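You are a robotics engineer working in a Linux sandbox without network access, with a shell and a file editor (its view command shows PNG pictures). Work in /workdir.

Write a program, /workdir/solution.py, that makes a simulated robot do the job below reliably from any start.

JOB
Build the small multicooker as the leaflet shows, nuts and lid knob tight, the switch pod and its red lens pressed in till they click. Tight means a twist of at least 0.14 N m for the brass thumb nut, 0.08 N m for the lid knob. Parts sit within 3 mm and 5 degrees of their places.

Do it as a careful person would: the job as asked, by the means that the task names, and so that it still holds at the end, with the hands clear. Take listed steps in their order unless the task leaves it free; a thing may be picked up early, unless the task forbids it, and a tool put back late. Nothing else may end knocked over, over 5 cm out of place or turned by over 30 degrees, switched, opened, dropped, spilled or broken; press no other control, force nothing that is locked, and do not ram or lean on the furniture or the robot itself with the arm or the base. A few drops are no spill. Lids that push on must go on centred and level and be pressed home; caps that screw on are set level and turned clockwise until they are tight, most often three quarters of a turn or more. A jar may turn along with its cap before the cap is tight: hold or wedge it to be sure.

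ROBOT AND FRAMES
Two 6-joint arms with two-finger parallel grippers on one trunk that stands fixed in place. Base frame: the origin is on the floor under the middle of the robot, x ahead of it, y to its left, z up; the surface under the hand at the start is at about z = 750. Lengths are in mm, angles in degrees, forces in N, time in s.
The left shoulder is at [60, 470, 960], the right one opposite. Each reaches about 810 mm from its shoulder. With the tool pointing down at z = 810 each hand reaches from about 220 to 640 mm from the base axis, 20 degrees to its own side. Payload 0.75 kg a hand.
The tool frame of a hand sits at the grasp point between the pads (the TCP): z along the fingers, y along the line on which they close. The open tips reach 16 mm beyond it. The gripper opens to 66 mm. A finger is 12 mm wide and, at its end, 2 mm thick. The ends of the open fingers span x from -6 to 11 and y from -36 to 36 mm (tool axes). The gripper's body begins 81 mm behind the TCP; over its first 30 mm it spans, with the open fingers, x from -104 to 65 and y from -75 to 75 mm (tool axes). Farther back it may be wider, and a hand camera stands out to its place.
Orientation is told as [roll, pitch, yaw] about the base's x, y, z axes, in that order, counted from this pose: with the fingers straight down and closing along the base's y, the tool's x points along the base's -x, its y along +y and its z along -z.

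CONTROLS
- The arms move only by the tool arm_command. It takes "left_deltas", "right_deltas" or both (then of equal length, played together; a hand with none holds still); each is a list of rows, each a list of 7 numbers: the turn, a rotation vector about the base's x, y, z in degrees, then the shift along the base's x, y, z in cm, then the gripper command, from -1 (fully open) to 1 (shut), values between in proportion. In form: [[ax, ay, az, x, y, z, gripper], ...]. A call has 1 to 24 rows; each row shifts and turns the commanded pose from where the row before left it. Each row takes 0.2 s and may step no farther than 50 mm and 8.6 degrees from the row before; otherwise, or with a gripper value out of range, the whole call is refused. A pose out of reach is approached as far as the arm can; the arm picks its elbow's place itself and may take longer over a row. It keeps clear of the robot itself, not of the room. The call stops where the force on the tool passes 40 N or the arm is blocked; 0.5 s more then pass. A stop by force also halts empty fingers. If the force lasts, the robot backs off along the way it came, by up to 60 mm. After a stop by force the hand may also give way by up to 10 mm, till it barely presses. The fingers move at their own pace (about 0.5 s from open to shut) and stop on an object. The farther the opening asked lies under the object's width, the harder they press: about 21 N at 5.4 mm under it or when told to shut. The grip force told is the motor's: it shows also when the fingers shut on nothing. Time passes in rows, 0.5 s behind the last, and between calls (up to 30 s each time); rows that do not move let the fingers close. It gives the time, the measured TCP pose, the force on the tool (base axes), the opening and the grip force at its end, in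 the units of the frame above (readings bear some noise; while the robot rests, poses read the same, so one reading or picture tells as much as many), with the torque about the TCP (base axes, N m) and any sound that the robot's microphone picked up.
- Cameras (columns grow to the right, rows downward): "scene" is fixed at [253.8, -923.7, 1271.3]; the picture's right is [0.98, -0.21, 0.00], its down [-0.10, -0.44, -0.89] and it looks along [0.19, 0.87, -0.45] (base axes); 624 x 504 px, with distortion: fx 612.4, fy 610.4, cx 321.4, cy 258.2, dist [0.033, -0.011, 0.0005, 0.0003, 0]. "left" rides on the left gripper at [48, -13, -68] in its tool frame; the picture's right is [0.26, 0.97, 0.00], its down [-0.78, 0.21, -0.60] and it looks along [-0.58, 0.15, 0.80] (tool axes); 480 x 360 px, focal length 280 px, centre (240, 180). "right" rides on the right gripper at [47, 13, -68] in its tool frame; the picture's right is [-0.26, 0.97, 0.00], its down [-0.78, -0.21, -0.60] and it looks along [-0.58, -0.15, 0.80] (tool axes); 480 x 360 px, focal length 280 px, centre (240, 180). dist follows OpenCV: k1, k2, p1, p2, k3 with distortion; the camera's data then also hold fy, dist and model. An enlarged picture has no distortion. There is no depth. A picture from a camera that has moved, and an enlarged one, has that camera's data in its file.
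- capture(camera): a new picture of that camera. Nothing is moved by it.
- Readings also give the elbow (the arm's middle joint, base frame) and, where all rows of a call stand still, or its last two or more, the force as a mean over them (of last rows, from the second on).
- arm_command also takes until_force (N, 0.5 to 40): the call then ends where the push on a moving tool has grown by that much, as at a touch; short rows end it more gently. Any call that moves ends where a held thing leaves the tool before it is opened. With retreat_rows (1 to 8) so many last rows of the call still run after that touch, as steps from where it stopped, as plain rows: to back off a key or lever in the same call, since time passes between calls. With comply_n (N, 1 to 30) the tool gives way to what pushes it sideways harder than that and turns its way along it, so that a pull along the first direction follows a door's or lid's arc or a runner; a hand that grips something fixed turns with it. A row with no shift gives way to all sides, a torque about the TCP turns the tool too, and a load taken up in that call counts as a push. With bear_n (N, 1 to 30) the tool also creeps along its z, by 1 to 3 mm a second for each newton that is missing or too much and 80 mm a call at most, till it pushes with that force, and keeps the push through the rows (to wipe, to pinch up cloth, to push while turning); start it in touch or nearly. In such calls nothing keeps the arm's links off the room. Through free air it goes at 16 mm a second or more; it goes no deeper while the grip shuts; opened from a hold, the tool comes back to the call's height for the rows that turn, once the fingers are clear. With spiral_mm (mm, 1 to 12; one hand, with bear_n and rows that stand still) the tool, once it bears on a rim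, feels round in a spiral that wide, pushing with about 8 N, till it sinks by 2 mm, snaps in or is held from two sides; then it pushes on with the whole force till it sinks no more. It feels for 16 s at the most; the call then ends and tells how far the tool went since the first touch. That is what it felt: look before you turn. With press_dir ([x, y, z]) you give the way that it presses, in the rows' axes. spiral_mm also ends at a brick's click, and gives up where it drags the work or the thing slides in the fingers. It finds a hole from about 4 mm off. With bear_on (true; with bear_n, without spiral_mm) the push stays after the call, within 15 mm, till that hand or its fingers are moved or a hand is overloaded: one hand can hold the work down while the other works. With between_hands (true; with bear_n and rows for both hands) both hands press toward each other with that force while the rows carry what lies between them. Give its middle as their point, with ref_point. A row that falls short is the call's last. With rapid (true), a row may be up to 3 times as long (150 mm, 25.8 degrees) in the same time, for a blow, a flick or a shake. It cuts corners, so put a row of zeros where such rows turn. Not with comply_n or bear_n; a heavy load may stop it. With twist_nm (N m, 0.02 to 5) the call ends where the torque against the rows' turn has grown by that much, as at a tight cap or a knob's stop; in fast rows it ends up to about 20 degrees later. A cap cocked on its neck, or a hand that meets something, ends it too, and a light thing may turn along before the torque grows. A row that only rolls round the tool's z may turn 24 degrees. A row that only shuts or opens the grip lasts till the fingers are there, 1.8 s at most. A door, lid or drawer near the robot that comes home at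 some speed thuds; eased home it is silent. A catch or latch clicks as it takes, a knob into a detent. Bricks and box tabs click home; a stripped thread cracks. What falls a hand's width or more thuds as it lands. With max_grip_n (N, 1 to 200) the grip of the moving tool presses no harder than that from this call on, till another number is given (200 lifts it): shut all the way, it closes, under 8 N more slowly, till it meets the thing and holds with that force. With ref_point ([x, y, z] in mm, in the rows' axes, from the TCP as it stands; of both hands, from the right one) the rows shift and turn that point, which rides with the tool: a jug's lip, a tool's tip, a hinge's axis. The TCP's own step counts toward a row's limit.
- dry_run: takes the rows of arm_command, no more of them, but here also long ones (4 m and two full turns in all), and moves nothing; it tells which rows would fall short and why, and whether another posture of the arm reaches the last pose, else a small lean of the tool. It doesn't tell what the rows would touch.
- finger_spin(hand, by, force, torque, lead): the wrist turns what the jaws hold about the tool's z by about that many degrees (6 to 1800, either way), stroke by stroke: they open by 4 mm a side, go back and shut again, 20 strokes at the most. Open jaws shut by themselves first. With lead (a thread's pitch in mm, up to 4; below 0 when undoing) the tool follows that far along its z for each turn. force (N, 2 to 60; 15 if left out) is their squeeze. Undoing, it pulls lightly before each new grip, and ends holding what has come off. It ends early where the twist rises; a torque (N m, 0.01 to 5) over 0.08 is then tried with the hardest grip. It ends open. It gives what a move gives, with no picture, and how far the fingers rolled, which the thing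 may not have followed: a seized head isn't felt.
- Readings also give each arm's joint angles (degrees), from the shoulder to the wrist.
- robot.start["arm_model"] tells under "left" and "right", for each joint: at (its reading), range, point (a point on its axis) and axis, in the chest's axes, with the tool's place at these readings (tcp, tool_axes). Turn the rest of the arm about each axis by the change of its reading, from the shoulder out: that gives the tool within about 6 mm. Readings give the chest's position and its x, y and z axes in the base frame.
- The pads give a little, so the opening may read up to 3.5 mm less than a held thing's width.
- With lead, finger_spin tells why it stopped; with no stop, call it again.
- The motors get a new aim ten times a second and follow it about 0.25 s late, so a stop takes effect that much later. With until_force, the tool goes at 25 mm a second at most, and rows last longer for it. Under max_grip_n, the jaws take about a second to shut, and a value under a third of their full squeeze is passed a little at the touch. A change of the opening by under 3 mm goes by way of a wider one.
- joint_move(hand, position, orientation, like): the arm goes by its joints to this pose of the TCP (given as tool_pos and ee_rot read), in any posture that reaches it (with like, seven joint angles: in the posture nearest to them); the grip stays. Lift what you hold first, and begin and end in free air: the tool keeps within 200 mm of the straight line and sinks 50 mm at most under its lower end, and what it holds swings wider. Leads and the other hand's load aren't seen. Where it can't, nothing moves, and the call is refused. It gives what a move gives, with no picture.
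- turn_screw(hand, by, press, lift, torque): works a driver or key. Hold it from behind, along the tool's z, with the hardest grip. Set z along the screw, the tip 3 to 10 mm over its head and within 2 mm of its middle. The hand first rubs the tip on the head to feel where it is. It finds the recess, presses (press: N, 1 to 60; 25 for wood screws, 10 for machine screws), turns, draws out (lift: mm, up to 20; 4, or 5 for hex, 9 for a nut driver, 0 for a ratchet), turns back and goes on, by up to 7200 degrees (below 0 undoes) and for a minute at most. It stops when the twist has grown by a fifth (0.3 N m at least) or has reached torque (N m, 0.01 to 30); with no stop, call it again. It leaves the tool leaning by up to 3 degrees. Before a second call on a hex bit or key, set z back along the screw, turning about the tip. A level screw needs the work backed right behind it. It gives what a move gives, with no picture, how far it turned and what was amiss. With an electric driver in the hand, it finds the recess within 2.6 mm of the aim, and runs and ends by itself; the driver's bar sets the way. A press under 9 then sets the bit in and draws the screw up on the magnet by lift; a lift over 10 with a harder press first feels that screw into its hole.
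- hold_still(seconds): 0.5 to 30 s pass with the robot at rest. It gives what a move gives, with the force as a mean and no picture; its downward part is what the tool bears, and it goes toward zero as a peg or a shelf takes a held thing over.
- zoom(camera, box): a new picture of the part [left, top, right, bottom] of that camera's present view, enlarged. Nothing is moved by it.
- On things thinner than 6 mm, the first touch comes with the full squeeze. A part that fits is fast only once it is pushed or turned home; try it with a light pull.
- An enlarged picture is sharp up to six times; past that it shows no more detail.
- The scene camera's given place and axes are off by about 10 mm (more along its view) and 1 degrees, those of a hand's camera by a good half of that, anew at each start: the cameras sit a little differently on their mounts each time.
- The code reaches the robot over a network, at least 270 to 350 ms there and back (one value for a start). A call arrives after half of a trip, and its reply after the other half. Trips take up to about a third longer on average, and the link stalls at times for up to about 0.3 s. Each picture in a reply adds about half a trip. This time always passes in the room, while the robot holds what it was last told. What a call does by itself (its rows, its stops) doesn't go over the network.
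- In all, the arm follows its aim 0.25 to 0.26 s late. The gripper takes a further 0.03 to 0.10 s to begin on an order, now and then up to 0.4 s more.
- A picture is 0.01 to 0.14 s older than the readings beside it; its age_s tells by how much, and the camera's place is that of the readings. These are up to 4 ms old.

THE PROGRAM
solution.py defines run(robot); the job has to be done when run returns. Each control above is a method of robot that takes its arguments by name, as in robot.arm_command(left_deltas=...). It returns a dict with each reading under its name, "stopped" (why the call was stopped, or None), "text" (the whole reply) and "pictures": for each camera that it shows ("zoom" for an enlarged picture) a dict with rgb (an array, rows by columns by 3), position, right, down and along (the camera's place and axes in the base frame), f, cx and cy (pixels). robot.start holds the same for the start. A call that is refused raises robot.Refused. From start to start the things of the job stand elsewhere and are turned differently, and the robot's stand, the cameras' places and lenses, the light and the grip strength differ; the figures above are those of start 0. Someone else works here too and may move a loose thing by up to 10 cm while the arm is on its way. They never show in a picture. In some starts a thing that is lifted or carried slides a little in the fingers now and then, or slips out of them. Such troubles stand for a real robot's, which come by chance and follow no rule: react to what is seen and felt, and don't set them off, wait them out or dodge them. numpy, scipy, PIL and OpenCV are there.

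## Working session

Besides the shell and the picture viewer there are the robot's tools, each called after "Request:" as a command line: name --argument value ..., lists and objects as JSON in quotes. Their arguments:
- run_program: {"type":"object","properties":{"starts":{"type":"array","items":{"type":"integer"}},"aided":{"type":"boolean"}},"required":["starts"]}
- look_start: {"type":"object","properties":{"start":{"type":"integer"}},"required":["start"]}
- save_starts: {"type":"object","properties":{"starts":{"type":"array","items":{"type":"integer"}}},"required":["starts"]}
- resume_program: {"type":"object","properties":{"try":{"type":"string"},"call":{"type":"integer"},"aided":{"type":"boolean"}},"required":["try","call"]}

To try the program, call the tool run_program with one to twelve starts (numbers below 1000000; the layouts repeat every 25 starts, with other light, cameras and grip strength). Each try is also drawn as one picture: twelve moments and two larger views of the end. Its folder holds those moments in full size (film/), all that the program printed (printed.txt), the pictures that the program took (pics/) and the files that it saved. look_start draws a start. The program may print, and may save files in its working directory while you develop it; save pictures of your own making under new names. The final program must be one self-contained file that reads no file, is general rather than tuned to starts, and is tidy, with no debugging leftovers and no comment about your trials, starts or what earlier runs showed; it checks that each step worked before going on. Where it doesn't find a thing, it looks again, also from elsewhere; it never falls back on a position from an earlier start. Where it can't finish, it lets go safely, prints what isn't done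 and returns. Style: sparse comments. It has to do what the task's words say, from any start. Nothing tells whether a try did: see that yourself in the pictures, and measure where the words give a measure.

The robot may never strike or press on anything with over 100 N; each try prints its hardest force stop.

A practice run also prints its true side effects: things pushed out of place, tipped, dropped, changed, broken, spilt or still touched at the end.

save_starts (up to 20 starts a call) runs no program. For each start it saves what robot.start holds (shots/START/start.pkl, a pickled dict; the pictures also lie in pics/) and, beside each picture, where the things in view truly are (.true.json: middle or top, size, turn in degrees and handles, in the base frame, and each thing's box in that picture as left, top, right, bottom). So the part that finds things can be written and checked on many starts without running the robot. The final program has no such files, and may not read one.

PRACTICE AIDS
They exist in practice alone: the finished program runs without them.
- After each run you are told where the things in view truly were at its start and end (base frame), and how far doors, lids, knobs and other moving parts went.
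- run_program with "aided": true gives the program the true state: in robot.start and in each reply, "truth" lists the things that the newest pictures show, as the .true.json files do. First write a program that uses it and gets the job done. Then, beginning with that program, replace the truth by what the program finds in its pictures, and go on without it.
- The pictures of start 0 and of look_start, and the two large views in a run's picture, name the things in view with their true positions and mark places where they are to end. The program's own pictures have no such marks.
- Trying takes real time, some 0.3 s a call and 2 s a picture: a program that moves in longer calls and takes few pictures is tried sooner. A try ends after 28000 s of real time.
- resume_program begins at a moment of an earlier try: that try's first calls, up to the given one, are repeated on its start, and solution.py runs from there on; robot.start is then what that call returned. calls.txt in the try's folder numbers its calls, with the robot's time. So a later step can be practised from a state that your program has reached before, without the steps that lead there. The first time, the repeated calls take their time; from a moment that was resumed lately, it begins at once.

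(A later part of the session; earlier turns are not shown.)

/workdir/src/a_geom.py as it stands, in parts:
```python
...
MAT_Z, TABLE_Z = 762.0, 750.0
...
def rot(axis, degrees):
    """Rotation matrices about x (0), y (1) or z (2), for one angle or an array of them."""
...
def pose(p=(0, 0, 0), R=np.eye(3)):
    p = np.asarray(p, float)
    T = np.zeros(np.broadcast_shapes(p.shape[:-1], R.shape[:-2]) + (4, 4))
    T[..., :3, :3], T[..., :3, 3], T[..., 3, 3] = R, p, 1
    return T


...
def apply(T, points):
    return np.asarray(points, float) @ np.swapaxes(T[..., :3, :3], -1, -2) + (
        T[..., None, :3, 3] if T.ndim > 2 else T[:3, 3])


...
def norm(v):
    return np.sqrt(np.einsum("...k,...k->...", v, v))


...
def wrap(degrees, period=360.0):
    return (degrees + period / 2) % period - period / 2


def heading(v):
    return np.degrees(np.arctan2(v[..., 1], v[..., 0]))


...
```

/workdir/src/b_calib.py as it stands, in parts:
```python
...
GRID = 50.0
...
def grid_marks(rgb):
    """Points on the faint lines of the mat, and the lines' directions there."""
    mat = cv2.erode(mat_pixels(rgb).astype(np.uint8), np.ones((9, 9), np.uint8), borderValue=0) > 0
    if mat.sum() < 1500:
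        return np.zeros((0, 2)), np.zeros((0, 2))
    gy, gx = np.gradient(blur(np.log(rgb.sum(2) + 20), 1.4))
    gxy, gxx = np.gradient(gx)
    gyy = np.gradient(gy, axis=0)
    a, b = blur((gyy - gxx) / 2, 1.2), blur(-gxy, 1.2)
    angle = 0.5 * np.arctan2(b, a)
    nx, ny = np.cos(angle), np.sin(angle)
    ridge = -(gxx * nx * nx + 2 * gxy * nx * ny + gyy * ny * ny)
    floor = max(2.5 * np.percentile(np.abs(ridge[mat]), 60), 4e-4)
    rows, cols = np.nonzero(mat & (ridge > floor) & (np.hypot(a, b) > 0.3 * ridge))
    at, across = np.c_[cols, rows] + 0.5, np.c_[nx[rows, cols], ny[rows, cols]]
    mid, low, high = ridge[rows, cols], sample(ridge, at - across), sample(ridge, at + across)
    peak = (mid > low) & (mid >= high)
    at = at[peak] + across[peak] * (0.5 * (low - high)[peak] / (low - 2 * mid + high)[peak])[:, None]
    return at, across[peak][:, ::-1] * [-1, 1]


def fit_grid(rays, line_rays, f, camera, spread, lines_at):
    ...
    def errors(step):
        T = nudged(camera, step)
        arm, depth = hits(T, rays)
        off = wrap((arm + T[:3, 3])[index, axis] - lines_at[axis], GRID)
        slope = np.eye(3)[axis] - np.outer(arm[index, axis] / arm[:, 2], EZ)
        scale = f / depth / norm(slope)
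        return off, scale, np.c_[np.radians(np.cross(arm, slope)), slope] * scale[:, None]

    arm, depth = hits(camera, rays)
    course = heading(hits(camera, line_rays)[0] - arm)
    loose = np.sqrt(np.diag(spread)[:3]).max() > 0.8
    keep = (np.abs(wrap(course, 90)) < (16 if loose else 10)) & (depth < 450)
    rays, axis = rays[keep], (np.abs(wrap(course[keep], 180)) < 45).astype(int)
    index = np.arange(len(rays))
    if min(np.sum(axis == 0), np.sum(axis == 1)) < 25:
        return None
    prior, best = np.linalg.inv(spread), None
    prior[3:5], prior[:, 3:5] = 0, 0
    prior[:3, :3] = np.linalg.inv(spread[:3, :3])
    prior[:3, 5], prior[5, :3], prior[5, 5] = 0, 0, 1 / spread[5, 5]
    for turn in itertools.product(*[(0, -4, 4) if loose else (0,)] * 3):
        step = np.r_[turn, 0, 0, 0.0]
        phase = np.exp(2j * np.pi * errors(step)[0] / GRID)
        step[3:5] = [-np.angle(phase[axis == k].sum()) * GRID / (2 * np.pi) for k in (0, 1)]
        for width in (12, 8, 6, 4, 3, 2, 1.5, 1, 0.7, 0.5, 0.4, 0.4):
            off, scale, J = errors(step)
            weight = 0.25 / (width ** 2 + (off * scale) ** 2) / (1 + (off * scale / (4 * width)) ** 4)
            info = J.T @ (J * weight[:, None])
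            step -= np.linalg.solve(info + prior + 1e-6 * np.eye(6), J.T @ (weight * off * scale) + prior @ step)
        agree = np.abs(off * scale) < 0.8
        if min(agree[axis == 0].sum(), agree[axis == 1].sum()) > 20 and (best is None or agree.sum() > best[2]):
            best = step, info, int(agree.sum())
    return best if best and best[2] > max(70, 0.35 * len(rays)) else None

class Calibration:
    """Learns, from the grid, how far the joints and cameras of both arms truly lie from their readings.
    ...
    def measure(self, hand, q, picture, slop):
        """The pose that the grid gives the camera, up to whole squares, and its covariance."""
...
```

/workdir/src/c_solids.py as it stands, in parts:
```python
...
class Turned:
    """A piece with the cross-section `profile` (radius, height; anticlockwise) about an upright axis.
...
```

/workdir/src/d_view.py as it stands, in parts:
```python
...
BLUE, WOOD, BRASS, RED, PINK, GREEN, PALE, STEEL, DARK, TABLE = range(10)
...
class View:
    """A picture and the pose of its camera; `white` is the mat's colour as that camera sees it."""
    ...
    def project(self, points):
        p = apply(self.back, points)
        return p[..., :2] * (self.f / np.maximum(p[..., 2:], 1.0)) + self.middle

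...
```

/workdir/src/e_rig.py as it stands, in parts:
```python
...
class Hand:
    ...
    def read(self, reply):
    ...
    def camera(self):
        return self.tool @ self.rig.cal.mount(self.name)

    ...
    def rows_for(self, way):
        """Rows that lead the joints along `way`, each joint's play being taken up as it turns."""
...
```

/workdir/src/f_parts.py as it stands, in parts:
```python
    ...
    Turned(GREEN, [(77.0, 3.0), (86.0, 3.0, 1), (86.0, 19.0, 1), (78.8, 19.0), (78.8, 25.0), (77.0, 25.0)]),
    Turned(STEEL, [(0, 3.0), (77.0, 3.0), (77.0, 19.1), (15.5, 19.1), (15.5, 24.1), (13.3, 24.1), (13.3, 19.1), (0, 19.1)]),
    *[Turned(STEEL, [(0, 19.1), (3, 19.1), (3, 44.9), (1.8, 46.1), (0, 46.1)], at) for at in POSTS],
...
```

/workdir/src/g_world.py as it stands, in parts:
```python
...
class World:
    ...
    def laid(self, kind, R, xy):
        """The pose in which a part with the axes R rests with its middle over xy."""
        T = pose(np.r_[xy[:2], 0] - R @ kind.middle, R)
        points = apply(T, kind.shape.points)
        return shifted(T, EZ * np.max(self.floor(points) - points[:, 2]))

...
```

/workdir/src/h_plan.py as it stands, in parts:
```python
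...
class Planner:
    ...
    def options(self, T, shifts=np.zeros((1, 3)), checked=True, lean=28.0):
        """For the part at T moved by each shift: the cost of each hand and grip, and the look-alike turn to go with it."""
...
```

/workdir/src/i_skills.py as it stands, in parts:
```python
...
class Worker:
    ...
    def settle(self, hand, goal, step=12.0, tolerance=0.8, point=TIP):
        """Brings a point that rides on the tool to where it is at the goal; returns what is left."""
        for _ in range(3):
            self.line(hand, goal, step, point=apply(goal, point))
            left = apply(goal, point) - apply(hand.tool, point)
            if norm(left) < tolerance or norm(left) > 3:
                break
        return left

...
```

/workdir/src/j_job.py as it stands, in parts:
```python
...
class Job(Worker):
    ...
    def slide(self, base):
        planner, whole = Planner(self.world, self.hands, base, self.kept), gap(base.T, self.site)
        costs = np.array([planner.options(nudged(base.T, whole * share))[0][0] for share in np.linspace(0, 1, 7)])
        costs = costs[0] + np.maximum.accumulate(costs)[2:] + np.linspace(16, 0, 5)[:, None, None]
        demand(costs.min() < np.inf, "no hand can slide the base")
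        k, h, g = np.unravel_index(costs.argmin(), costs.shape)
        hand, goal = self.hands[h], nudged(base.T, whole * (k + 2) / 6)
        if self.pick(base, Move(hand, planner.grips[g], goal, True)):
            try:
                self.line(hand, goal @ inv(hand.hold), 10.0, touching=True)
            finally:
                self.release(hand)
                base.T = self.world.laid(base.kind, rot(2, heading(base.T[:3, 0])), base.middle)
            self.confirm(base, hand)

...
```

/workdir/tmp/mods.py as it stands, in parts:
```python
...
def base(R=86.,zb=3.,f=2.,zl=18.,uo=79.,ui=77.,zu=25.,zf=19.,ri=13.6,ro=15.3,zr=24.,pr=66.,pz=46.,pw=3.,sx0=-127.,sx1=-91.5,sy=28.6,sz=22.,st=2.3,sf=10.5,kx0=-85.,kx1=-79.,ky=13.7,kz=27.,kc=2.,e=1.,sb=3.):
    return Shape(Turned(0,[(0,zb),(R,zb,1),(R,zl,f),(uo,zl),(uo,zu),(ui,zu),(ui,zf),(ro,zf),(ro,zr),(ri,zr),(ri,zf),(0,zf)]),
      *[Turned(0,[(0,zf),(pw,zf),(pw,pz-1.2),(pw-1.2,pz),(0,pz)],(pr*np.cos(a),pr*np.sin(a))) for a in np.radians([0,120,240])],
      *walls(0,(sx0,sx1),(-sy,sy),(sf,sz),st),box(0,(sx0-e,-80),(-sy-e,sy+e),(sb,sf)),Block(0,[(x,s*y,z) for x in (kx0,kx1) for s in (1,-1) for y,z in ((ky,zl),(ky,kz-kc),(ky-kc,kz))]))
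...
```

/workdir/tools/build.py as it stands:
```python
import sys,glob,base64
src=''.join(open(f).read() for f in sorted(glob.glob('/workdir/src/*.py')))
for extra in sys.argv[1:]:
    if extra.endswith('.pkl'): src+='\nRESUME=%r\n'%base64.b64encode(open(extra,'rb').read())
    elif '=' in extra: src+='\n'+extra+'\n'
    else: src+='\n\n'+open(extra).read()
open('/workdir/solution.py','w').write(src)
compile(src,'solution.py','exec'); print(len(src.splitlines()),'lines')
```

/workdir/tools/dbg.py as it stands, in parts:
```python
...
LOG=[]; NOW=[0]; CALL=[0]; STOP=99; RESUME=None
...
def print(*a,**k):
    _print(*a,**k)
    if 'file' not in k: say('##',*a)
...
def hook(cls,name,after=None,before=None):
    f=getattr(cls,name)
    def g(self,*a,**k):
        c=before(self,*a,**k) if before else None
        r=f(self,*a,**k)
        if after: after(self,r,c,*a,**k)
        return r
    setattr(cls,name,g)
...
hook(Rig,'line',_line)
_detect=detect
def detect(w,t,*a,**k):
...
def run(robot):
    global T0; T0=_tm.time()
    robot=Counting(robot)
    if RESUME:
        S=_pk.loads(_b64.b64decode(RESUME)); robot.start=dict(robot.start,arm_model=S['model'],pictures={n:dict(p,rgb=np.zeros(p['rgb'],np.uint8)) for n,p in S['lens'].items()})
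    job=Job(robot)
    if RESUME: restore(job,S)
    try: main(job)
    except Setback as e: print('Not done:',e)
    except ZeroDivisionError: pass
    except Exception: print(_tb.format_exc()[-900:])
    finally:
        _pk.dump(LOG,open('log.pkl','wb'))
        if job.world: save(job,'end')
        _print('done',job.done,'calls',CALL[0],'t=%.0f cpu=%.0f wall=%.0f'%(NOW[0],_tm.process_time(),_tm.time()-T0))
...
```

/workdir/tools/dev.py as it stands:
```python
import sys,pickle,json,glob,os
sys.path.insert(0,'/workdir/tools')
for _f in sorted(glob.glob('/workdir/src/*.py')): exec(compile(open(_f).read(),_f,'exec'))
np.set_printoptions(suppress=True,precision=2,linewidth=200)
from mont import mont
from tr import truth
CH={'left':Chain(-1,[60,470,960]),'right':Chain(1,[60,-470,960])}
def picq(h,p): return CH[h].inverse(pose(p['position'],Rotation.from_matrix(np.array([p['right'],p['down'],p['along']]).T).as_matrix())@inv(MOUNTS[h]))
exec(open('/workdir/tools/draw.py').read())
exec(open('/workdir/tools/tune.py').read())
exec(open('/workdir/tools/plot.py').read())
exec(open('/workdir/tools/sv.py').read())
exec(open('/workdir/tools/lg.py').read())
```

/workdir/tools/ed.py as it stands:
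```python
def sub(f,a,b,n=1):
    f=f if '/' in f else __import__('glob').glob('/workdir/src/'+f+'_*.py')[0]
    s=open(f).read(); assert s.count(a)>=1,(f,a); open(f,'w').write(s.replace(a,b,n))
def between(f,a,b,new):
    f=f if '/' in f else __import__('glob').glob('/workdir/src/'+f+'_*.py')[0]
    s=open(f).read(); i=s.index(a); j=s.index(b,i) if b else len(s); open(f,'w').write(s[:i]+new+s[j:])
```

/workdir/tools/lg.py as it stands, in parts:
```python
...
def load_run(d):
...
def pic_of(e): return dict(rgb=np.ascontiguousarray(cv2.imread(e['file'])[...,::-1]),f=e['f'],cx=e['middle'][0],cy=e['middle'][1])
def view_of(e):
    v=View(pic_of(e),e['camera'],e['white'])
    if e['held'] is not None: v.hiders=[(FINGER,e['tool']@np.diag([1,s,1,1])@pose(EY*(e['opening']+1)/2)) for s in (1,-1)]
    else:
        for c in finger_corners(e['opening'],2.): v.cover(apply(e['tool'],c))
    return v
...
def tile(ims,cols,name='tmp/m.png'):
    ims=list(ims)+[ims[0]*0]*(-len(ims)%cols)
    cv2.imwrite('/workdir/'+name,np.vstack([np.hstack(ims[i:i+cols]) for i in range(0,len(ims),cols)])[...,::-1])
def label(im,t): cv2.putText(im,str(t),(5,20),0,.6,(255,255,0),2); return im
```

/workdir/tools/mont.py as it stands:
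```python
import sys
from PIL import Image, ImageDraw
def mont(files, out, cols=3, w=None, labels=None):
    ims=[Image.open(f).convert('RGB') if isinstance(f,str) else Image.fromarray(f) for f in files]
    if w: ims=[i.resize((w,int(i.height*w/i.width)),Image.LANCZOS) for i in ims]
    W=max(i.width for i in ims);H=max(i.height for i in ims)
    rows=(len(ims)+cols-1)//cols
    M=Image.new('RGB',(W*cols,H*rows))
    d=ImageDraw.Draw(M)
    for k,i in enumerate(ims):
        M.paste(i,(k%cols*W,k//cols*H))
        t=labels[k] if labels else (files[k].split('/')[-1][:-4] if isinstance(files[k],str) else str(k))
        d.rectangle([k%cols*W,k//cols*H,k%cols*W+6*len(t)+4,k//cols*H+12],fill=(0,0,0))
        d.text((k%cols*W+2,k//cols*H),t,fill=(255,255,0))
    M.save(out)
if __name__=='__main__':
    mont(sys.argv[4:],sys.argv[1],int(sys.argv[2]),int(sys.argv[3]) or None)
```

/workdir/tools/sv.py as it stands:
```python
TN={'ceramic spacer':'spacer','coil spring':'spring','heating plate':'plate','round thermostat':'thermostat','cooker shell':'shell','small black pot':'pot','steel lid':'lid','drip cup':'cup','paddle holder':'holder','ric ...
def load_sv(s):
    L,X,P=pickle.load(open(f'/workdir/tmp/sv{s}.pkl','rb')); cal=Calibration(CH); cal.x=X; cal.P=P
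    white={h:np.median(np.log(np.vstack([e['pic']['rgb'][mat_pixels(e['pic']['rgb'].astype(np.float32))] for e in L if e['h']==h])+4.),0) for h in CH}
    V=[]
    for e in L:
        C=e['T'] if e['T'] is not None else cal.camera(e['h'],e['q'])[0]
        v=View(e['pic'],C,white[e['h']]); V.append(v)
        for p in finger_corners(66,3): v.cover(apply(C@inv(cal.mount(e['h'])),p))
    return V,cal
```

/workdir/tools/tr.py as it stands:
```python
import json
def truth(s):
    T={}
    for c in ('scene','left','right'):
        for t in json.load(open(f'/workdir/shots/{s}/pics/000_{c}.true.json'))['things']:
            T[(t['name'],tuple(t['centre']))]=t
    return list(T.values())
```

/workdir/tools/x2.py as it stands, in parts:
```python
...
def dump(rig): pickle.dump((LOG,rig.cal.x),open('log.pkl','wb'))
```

View /workdir/tmp/m.png

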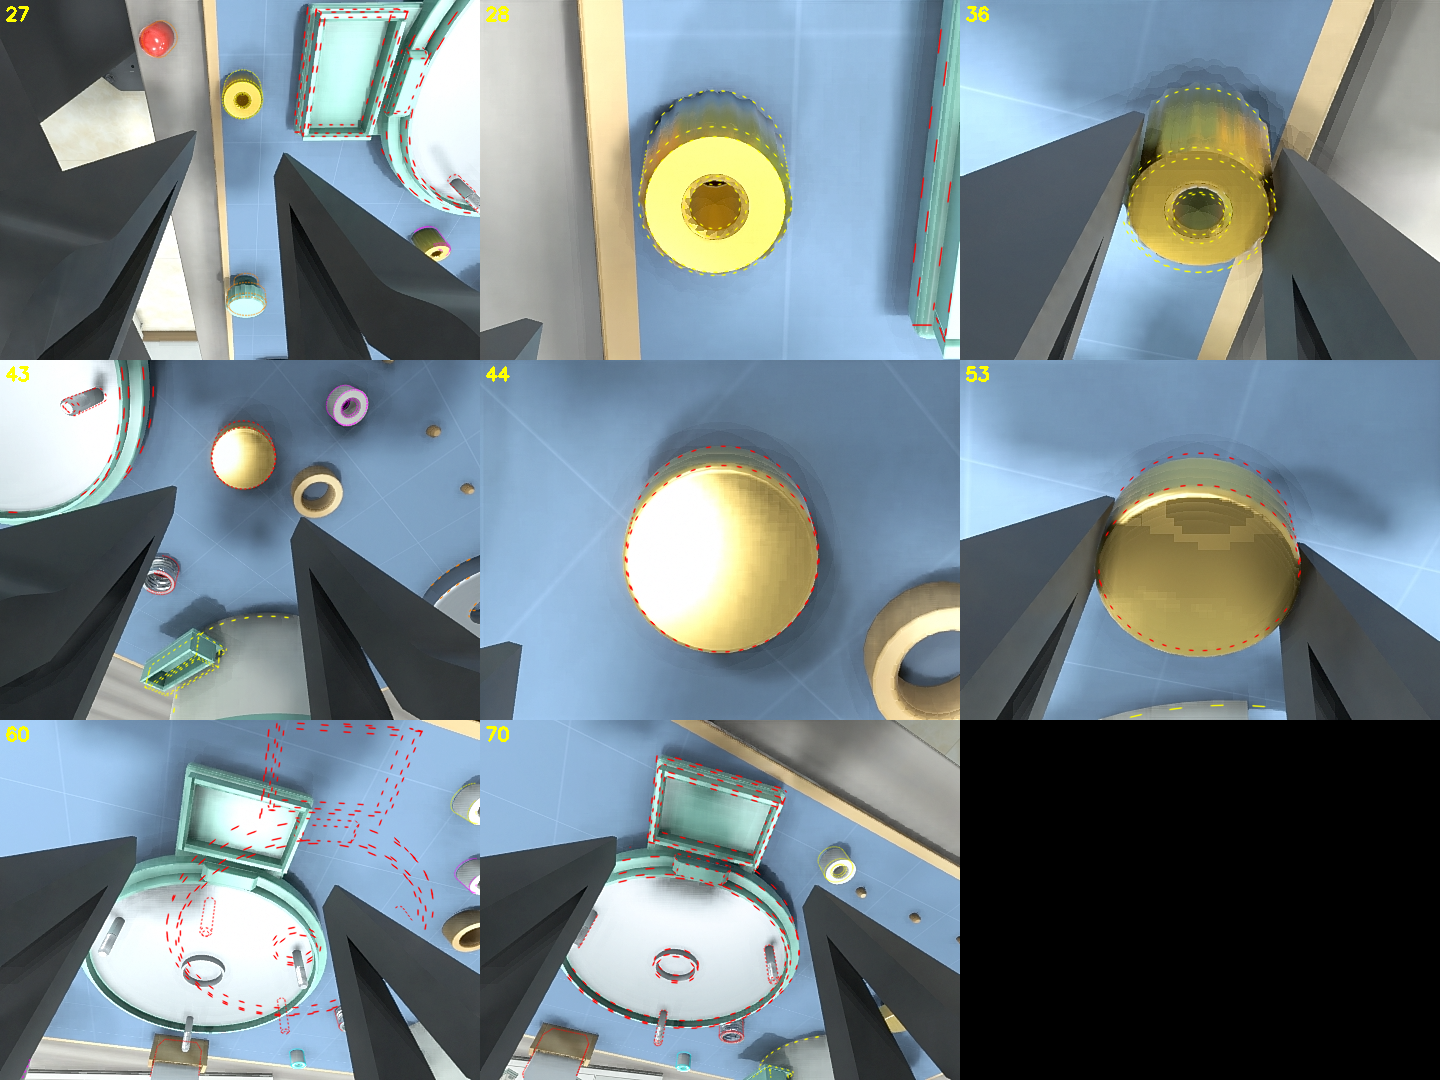

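```bash
cd /workdir && cat > tmp/a.py <<'E'
exec(open('/workdir/tools/dev.py').read())
ims=[]
for r in ('014_start0','014_start3','014_start1'):
    L,S=load_run(r); cal=Calibration(CH); cal.x,cal.P=S['x'],S['P']
    for k,e in L.items():
        if e['f']>300 or k<25: continue
        p=pic_of(e); q=e['q']
        at,al=grid_marks(np.float32(p['rgb'])); m=cal.measure(e['hand'],q,p,cal.SLOP)
        print(r,k,len(at),None if m is None else (cal.options(e['hand'],q,m[0],m[1]+cal.SLOP)[0][:2],np.sqrt(np.diag(m[1]))))
        im=p['rgb'].copy(); v=view_of(e)
        cam=cal.camera(e['hand'],q)[0]; v=View(p,cam,e['white'])
        for i in range(2,18):
            for j in range(-10,11):
                for d in np.linspace(0,50,12):
                    for P in ([i*50+cal.x[30]+d,j*50+cal.x[31],762],[i*50+cal.x[30],j*50+cal.x[31]+d,762]):
                        if apply(v.back,np.array(P))[2]>30:
                            u=v.project(np.array(P)).astype(int)
                            if 0<=u[0]<480 and 0<=u[1]<360: im[u[1],u[0]]=(255,255,0)
        for u in at.astype(int): im[min(u[1],359),min(u[0],479)]=(255,0,0)
        ims.append(label(im,k))
tile(ims[:9],3)
E
python tmp/a.py
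```

```text
014_start0 27 592 ((np.float64(248.556087681603), array([  0.3 ,  -0.02,  -0.03, -12.8 ,  -0.92,  -0.65])), array([0.11, 0.27, 0.15, 0.8 , 0.23, 0.5 ]))
014_start0 43 2058 ((np.float64(4.096974955973084), array([-0.08,  0.12,  0.01,  0.37, -0.69, -1.09])), array([0.15, 0.08, 0.05, 0.27, 0.39, 0.34]))
014_start0 60 1885 ((np.float64(153.31634594159158), array([ 0.03, -0.06,  0.01, -8.56, -0.71, -0.77])), array([0.1 , 0.06, 0.03, 0.15, 0.27, 0.14]))
014_start0 70 1481 None
014_start3 27 439 ((np.float64(808.7537959709588), array([ -0.03,   0.02,   0.08, -13.49, -21.26,  -0.02])), array([ 3.6 ,  3.04,  0.69,  9.97, 11.05, 25.53]))
014_start3 44 1551 ((np.float64(196.4835785496818), array([ 0.01, -0.07,  0.02, -9.78,  0.82, -0.51])), array([0.09, 0.06, 0.04, 0.19, 0.28, 0.13]))
014_start3 54 1010 ((np.float64(2.992400866871784), array([ 0.03, -0.13,  0.01, -0.53,  1.04, -0.12])), array([0.06, 0.04, 0.03, 0.12, 0.21, 0.15]))
014_start1 27 931 ((np.float64(0.8170331328576431), array([ 0.  ,  0.09, -0.06,  0.42,  0.53, -0.16])), array([0.28, 0.26, 0.08, 0.9 , 1.03, 0.48]))
```

View /workdir/tmp/m.png

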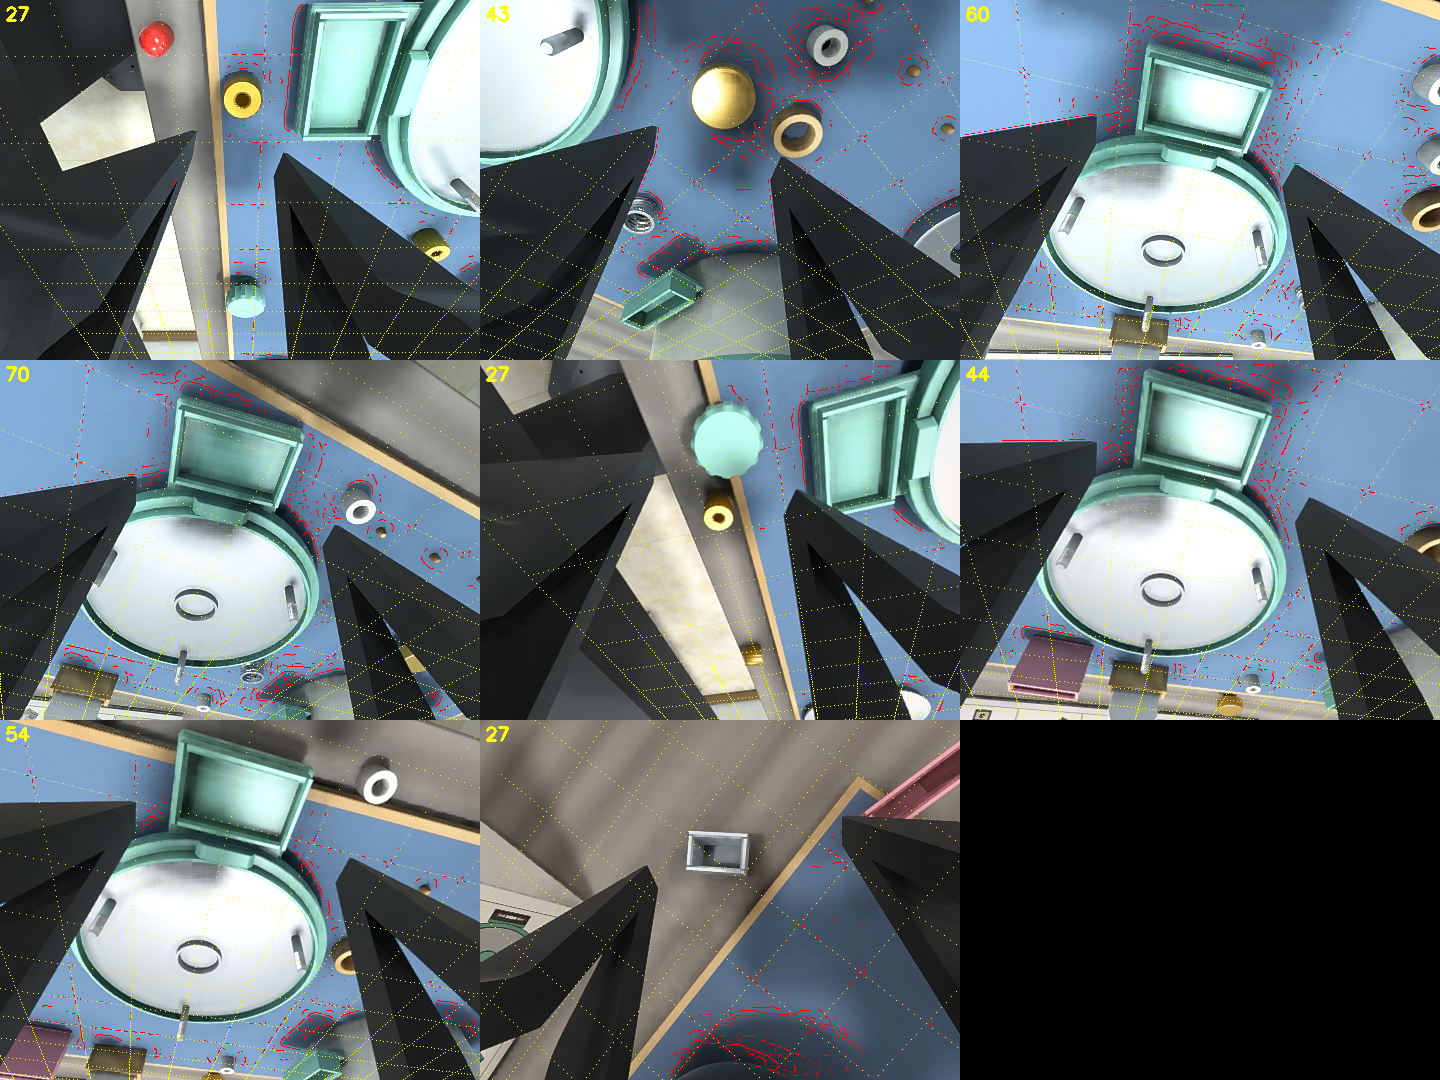

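```bash
cd /workdir && python - <<'E'
exec(open('tools/ed.py').read())
sub('b',"    rows, cols = np.nonzero(mat & (ridge > floor) & (np.hypot(a, b) > 0.3 * ridge))",
"    rows, cols = np.nonzero(mat & (ridge > floor) & (np.hypot(a, b) > 0.3 * ridge) & (np.abs(gx * nx + gy * ny) < 1.3 * ridge))")
between('b',"    rays, axis = rays[keep]","            off, scale, J = errors(step)","""    axis = (np.abs(wrap(course, 180)) < 45).astype(int)
    keep &= loose | (np.abs(wrap(arm[:, :2] + camera[:2, 3] - lines_at, GRID))[np.arange(len(arm)), axis] < 5 + depth / 80)
    rays, axis, index = rays[keep], axis[keep], np.arange(keep.sum())
    if min(np.sum(axis == 0), np.sum(axis == 1)) < 25:
        return None
    prior, best = np.diag(1 / np.diag(spread) * [1, 1, 1, not loose, not loose, 1]), None
    for turn in itertools.product(*[(0, -4, 4) if loose else (0,)] * 3):
        step = np.r_[turn, 0, 0, 0.0]
        phase = np.exp(2j * np.pi * errors(step)[0] / GRID)
        step[3:5] = [-np.angle(phase[axis == k].sum()) * GRID / (2 * np.pi) * loose for k in (0, 1)]
        for width in (12, 8, 6, 4, 3, 2, 1.5, 1, 0.7, 0.5, 0.4, 0.4)[0 if loose else 3:]:
""")
E
python tmp/a.py; cat tools/sv.py; cat tmp/c.py tmp/chk.py | head -60
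```

```text
014_start0 27 187 ((np.float64(2.933881150613285), array([ 0.13, -0.02,  0.06,  0.47, -0.47, -0.86])), array([0.31, 0.18, 0.06, 0.47, 0.65, 1.02]))
014_start0 43 586 ((np.float64(3.6834146588462744), array([-0.13,  0.1 ,  0.  ,  0.29, -0.56, -1.01])), array([0.16, 0.09, 0.05, 0.3 , 0.42, 0.37]))
014_start0 60 669 ((np.float64(1.805910372315348), array([-0.01, -0.02,  0.01, -0.13, -0.6 , -0.71])), array([0.07, 0.05, 0.03, 0.14, 0.21, 0.14]))
014_start0 70 435 ((np.float64(3.6096925382764913), array([-0.01,  0.11, -0.  ,  0.1 , -1.04, -0.88])), array([0.09, 0.06, 0.05, 0.14, 0.37, 0.29]))
014_start3 27 133 None
014_start3 44 441 ((np.float64(3.662669556724577), array([ 0.11, -0.04,  0.  , -1.06,  0.49, -0.53])), array([0.09, 0.06, 0.03, 0.17, 0.32, 0.13]))
014_start3 54 335 ((np.float64(2.5237047797107603), array([ 0.07, -0.13,  0.01, -0.53,  0.9 , -0.12])), array([0.07, 0.05, 0.03, 0.14, 0.27, 0.16]))
014_start1 27 247 ((np.float64(0.7421501549496785), array([ 0.05,  0.04, -0.09,  0.26,  0.33, -0.12])), array([0.33, 0.3 , 0.09, 1.01, 1.22, 0.58]))
TN={'ceramic spacer':'spacer','coil spring':'spring','heating plate':'plate','round thermostat':'thermostat','cooker shell':'shell','small black pot':'pot','steel lid':'lid','drip cup':'cup','paddle holder':'holder','rice paddle':'paddle','brass thumb nut':'nut','switch pod':'pod','pilot lens':'lens','lid knob':'knob','cooker base':'base'}
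def load_sv(s):
    L,X,P=pickle.load(open(f'/workdir/tmp/sv{s}.pkl','rb')); cal=Calibration(CH); cal.x=X; cal.P=P
    white={h:np.median(np.log(np.vstack([e['pic']['rgb'][mat_pixels(e['pic']['rgb'].astype(np.float32))] for e in L if e['h']==h])+4.),0) for h in CH}
    V=[]
    for e in L:
        C=e['T'] if e['T'] is not None else cal.camera(e['h'],e['q'])[0]
        v=View(e['pic'],C,white[e['h']]); V.append(v)
        for p in finger_corners(66,3): v.cover(apply(C@inv(cal.mount(e['h'])),p))
    return V,cal
import time; t0=time.time()
exec(open('/workdir/tools/dev.py').read())
print('load',time.time()-t0,{k:len(v.grips) for k,v in KINDS.items()})
for s in map(int,sys.argv[1:]):
    V,cal=load_sv(s); W=World(find_mat(V,cal.x[30:])); print('start',s,'origin',W.origin); TR=truth(s); t00=time.time()
    for t in W.things:
        t0=time.time(); m,T=detect(W,t,V,*((W.origin+[148,0,0],30) if t.kind.name=="paddle" else ())); t.T=T if m>.2 else None
        c=[u for u in TR if TN.get(u['name'])==t.kind.name]
        if T is None: print('  %-10s none'%t.kind.name,[u['centre'] for u in c]); continue
        mid=apply(T,t.shape.centre); u=min(c,key=lambda u:norm(mid-u['centre'])) if c else None
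        print('  %-10s %.2f'%(t.kind.name,m),mid.round(),'tilt %.0f'%tilt_of(T),'%.1fs'%(time.time()-t0),*(((mid-u['centre']).round(1),u['tilt'],'yaw %.0f'%wrap(heading(T[:3,0])-u['yaw']-90,360/t.kind.turns) if not t.kind.round else '') if u else ()))
    print('time',time.time()-t00); pickle.dump((W.origin,[t.T for t in W.things]),open(f'tmp/w{s}.pkl','wb'))
import re,sys
for l in open('/workdir/tmp/o1.txt').readlines()+open('/workdir/tmp/o2.txt').readlines():
    m=re.match(r'  (\w+) +([\d.]+) \[(.*?)\] tilt (\d+) ([\d.]+)s( \[(.*?)\] (\d+) (yaw (\S+))?)?',l)
    if m:
        bad=float(m[2])<.4 or int(m[4])>3
        if m[7]: bad|=max(abs(float(x)) for x in m[7].split())>6 or abs(int(m[8])-int(m[4]))>3 or bool(m[10] and abs(float(m[10]))>4 and m[1]!='paddle')
        if not bad: continue
    print(l,end='')
```

View /workdir/tmp/m.png

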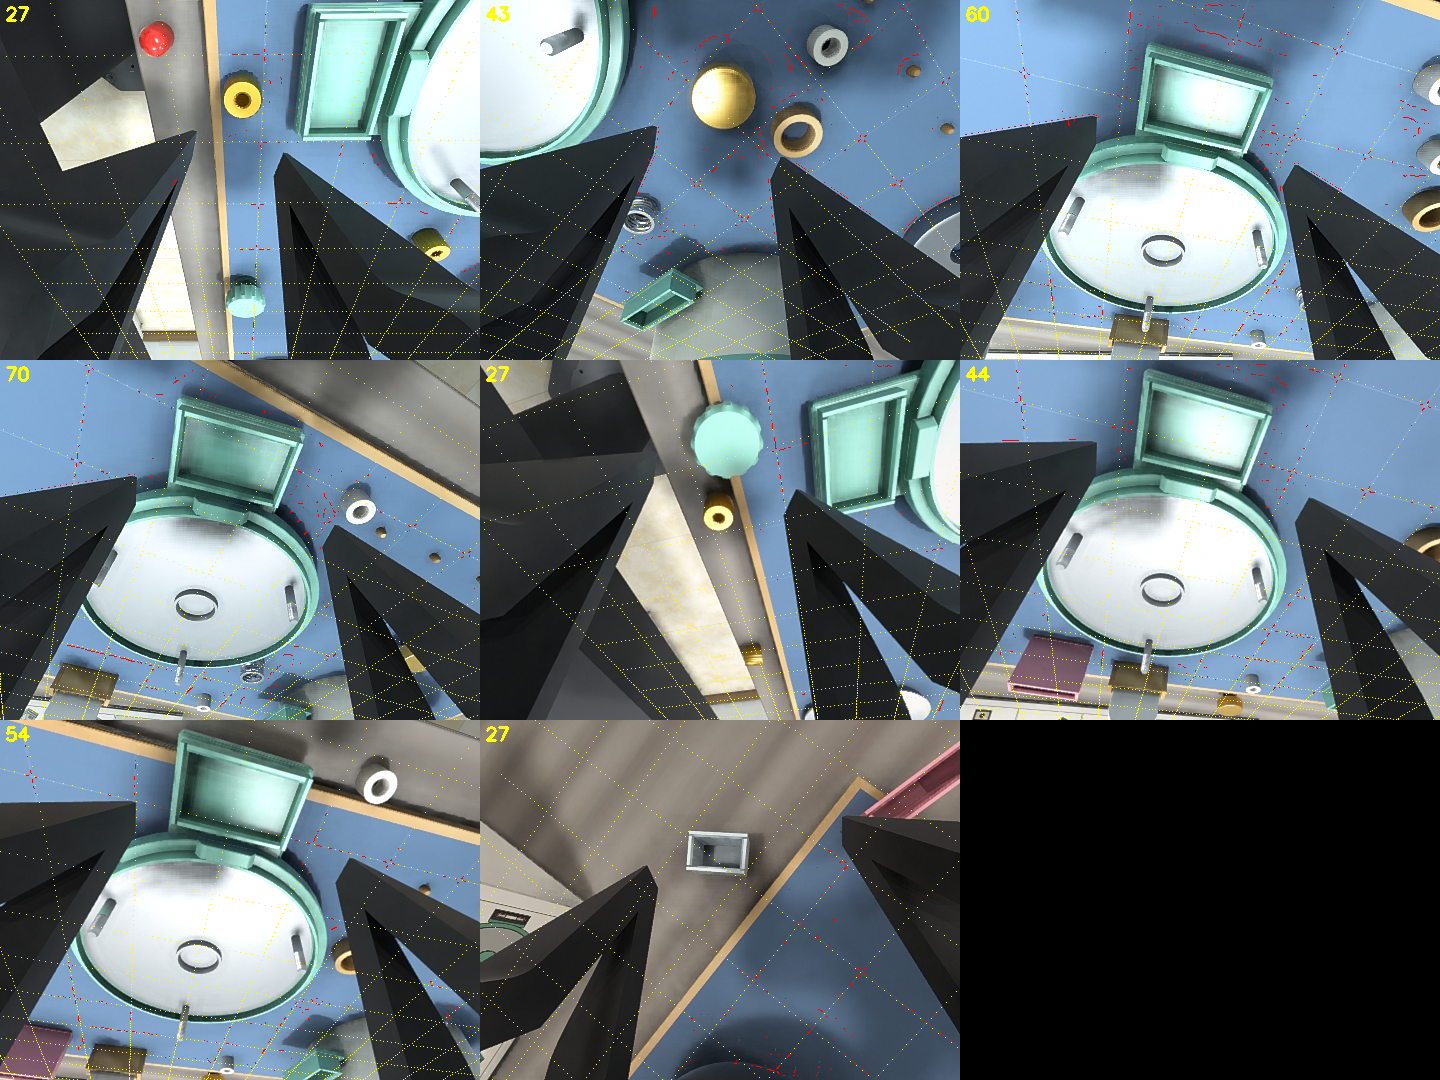

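```bash
cd /workdir && python - <<'E'
exec(open('tools/ed.py').read())
sub('i',"""            if norm(left) < tolerance or norm(left) > 3:
                break""","""            if norm(left) < tolerance or left @ goal[:3, 2] > 3.5:
                break""")
sub('j',"base.T = self.world.laid(base.kind, rot(2, heading(base.T[:3, 0])), base.middle)","base.T = pose(np.r_[base.T[:2, 3], MAT_Z], rot(2, heading(base.T[:3, 0])))")
sub('f',"    Turned(STEEL, [(0, 3.0), (77.0, 3.0),","    Turned(STEEL, [(0, 0), (60, 0), (60, 3), (77.0, 3.0),")
sub('tools/dbg.py',"_detect=detect","""JL=[]
def _fb(s,ways,**k): return {h:(h.q,h.aim)+h.rows_for(w) for h,w in ways.items()}
def _fa(s,r,c,ways,**k):
    for h,w in ways.items(): JL.append(dict(call=CALL[0],hand=h.name,q0=c[h][0],aim0=c[h][1],rows=c[h][2],aim=c[h][3],at=c[h][4],way=w,q=h.q,learnt=h.aim,k=k,stopped=r,held=h.held is not None,t=NOW[0]))
hook(Rig,'follow',_fa,_fb)
_detect=detect""")
sub('tools/dbg.py',"        _pk.dump(LOG,open('log.pkl','wb'))","        _pk.dump(LOG,open('log.pkl','wb')); _pk.dump(JL,open('joints.pkl','wb'))")
E
python tools/build.py tools/dbg.py STOP=5
```

```text
2130 lines
```

Request:
run_program --starts '[0,2,4]'

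```text
start 0: the program ran to its end; ended at 356 s after 193 calls; force stops 0; side effects: rc spacer1 is still touched; picture: runs/015_start0/film.png
truly, at the start (base frame, mm): ceramic spacer middle [336.0, 174.0, 769.0], turned -58.0 degrees; ceramic spacer middle [300.0, 142.0, 769.0], turned -96.0 degrees; ceramic spacer middle [590.0, 161.0, 769.0], turned 115.0 degrees; coil spring middle [495.0, 175.0, 770.0], turned 6.0 degrees; heating plate middle [348.0, 380.0, 769.0], turned -90.0 degrees; round thermostat middle [387.0, 153.0, 774.0], turned 61.0 degrees; cooker shell middle [535.0, 332.0, 806.0], turned -90.0 degrees; small black pot middle [557.0, -160.0, 800.0], turned -166.0 degrees; steel lid middle [337.0, -390.0, 782.0], turned -115.0 degrees; drip cup middle [594.0, -439.0, 768.0], turned -92.0 degrees; paddle holder middle [613.0, -385.0, 785.0], turned -19.0 degrees; rice paddle middle [593.0, 29.0, 829.0], turned -90.0 degrees; brass thumb nut middle [430.0, -95.0, 771.0], turned 12.0 degrees; brass thumb nut middle [288.0, 22.0, 771.0], turned -64.0 degrees; brass thumb nut middle [406.0, -258.0, 771.0], turned 176.0 degrees; switch pod middle [596.0, -304.0, 785.0], turned -12.0 degrees
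truly, at the end (base frame, mm): ceramic spacer middle [476.0, 96.0, 787.0], turned 73.0 degrees; ceramic spacer middle [478.0, 96.0, 801.0], turned 9.0 degrees; ceramic spacer middle [590.0, 161.0, 769.0], turned 115.0 degrees; coil spring middle [412.0, 86.0, 796.0], turned -28.0 degrees; heating plate middle [348.0, 380.0, 769.0], turned -90.0 degrees; round thermostat middle [442.0, 450.0, 774.0], turned 30.0 degrees; cooker shell middle [535.0, 332.0, 806.0], turned -90.0 degrees; small black pot middle [557.0, -160.0, 800.0], turned -166.0 degrees; steel lid middle [337.0, -390.0, 782.0], turned -115.0 degrees; drip cup middle [594.0, -439.0, 768.0], turned -92.0 degrees; paddle holder middle [613.0, -385.0, 785.0], turned -19.0 degrees; rice paddle middle [593.0, 29.0, 829.0], turned -90.0 degrees; brass thumb nut middle [393.0, 279.0, 771.0], turned 28.0 degrees; brass thumb nut middle [406.0, -258.0, 771.0], turned 176.0 degrees; switch pod middle [596.0, -304.0, 785.0], turned -12.0 degrees; pilot lens middle [246.0, 46.0, 760.0], turned 139.0 degrees
Setback: the fingers do not get round the base
Setback: the fingers do not get round the spring
Setback: the spring does not go in
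Setback: the spacer is not on its seat
Setback: no hand can get at the spacer
Setback: the spacer does not go in
Setback: the spacer does not go in
Setback: the spacer does not go in
Setback: the spacer does not go in
Not done: the spacer does not go in
done 1 calls 193 t=356 cpu=68 wall=530

start 2: the program ran to its end; ended at 446 s after 219 calls; force stops 0; side effects: rc spacer0 is still touched; picture: runs/015_start2/film.png
truly, at the start (base frame, mm): ceramic spacer middle [358.0, 261.0, 769.0], turned -90.0 degrees; ceramic spacer middle [415.0, 278.0, 769.0], turned 120.0 degrees; ceramic spacer middle [304.0, 196.0, 769.0], turned 47.0 degrees; coil spring middle [475.0, 236.0, 770.0], turned 179.0 degrees; heating plate middle [298.0, 439.0, 769.0], turned -170.0 degrees; round thermostat middle [207.0, 250.0, 762.0], turned 100.0 degrees; cooker shell middle [517.0, 446.0, 806.0], turned -113.0 degrees; small black pot middle [536.0, -100.0, 800.0], turned 6.0 degrees; steel lid middle [305.0, -342.0, 782.0], turned 114.0 degrees; drip cup middle [619.0, -265.0, 768.0], turned 25.0 degrees; paddle holder middle [607.0, -322.0, 779.0], turned -116.0 degrees; rice paddle middle [543.0, 79.0, 829.0], turned -90.0 degrees; brass thumb nut middle [369.0, -98.0, 771.0], turned -170.0 degrees; switch pod middle [452.0, -244.0, 785.0], turned -112.0 degrees; pilot lens middle [398.0, -63.0, 772.0], turned 176.0 degrees; lid knob middle [498.0, -331.0, 774.0], turned 67.0 degrees
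truly, at the end (base frame, mm): ceramic spacer middle [432.0, 80.0, 801.0], turned -79.0 degrees; ceramic spacer middle [415.0, 278.0, 769.0], turned 120.0 degrees; ceramic spacer middle [430.0, 82.0, 788.0], turned 73.0 degrees; coil spring middle [365.0, 69.0, 795.0], turned 160.0 degrees; heating plate middle [298.0, 439.0, 769.0], turned -170.0 degrees; round thermostat middle [207.0, 250.0, 762.0], turned 100.0 degrees; cooker shell middle [517.0, 446.0, 806.0], turned -113.0 degrees; small black pot middle [536.0, -100.0, 800.0], turned 6.0 degrees; steel lid middle [305.0, -342.0, 782.0], turned 114.0 degrees; rice paddle middle [543.0, 79.0, 829.0], turned -90.0 degrees; brass thumb nut middle [369.0, -98.0, 771.0], turned -170.0 degrees; switch pod middle [452.0, -244.0, 785.0], turned -112.0 degrees; pilot lens middle [398.0, -63.0, 772.0], turned 176.0 degrees; lid knob middle [498.0, -331.0, 774.0], turned 67.0 degrees; cooker kit board middle [400.0, 80.0, 769.0], turned -90.0 degrees; cooker base middle [345.0, 65.0, 793.0], turned -79.0 degrees
Setback: the base does not show
Setback: the spacer does not go in
Setback: the spacer is not on its seat
Setback: no hand can get at the spacer
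Setback: the spacer does not go in
Setback: the spacer does not go in
Setback: the spacer does not go in
Not done: the spacer does not go in
done 1 calls 219 t=446 cpu=104 wall=641

start 4: the program ran to its end; ended at 228 s after 114 calls; force stops 0; side effects: none; picture: runs/015_start4/film.png
truly, at the start (base frame, mm): ceramic spacer middle [345.0, -34.0, 769.0], turned -107.0 degrees; ceramic spacer middle [255.0, 99.0, 769.0], turned 63.0 degrees; coil spring middle [368.0, 79.0, 770.0], turned 167.0 degrees; heating plate middle [293.0, 260.0, 769.0], turned -65.0 degrees; round thermostat middle [362.0, 20.0, 774.0], turned -57.0 degrees; cooker shell middle [527.0, 162.0, 806.0], turned -79.0 degrees; small black pot middle [475.0, -353.0, 800.0], turned -79.0 degrees; steel lid middle [293.0, -565.0, 782.0], turned 65.0 degrees; drip cup middle [613.0, -239.0, 768.0], turned 65.0 degrees; paddle holder middle [631.0, -432.0, 773.0], turned -22.0 degrees; rice paddle middle [543.0, -171.0, 829.0], turned -90.0 degrees; brass thumb nut middle [421.0, -501.0, 771.0], turned 149.0 degrees; brass thumb nut middle [314.0, -291.0, 771.0], turned 180.0 degrees; switch pod middle [632.0, -538.0, 773.0], turned 170.0 degrees; pilot lens middle [575.0, -529.0, 772.0], turned 124.0 degrees; lid knob middle [539.0, -98.0, 774.0], turned 5.0 degrees
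truly, at the end (base frame, mm): ceramic spacer middle [417.0, -170.0, 789.0], turned -76.0 degrees; ceramic spacer middle [255.0, 99.0, 769.0], turned 63.0 degrees; coil spring middle [350.0, -170.0, 790.0], turned -177.0 degrees; heating plate middle [293.0, 260.0, 769.0], turned -65.0 degrees; round thermostat middle [362.0, 20.0, 774.0], turned -57.0 degrees; cooker shell middle [527.0, 162.0, 806.0], turned -79.0 degrees; small black pot middle [475.0, -353.0, 800.0], turned -79.0 degrees; steel lid middle [293.0, -565.0, 782.0], turned 65.0 degrees; drip cup middle [613.0, -239.0, 768.0], turned 65.0 degrees; paddle holder middle [631.0, -432.0, 773.0], turned -22.0 degrees; rice paddle middle [543.0, -171.0, 829.0], turned -90.0 degrees; brass thumb nut middle [421.0, -501.0, 771.0], turned 149.0 degrees; brass thumb nut middle [314.0, -291.0, 771.0], turned 180.0 degrees; switch pod middle [632.0, -538.0, 773.0], turned 170.0 degrees; pilot lens middle [575.0, -529.0, 772.0], turned 124.0 degrees; lid knob middle [539.0, -98.0, 774.0], turned 5.0 degrees
Setback: the fingers do not get round the spacer
Setback: the spacer is not on its seat
Setback: no hand can take the paddle to its place
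Setback: no hand can take the paddle to its place
Setback: no hand can take the paddle to its place
Setback: no hand can take the paddle to its place
Not done: no hand can take the paddle to its place
done 1 calls 114 t=228 cpu=71 wall=327
```

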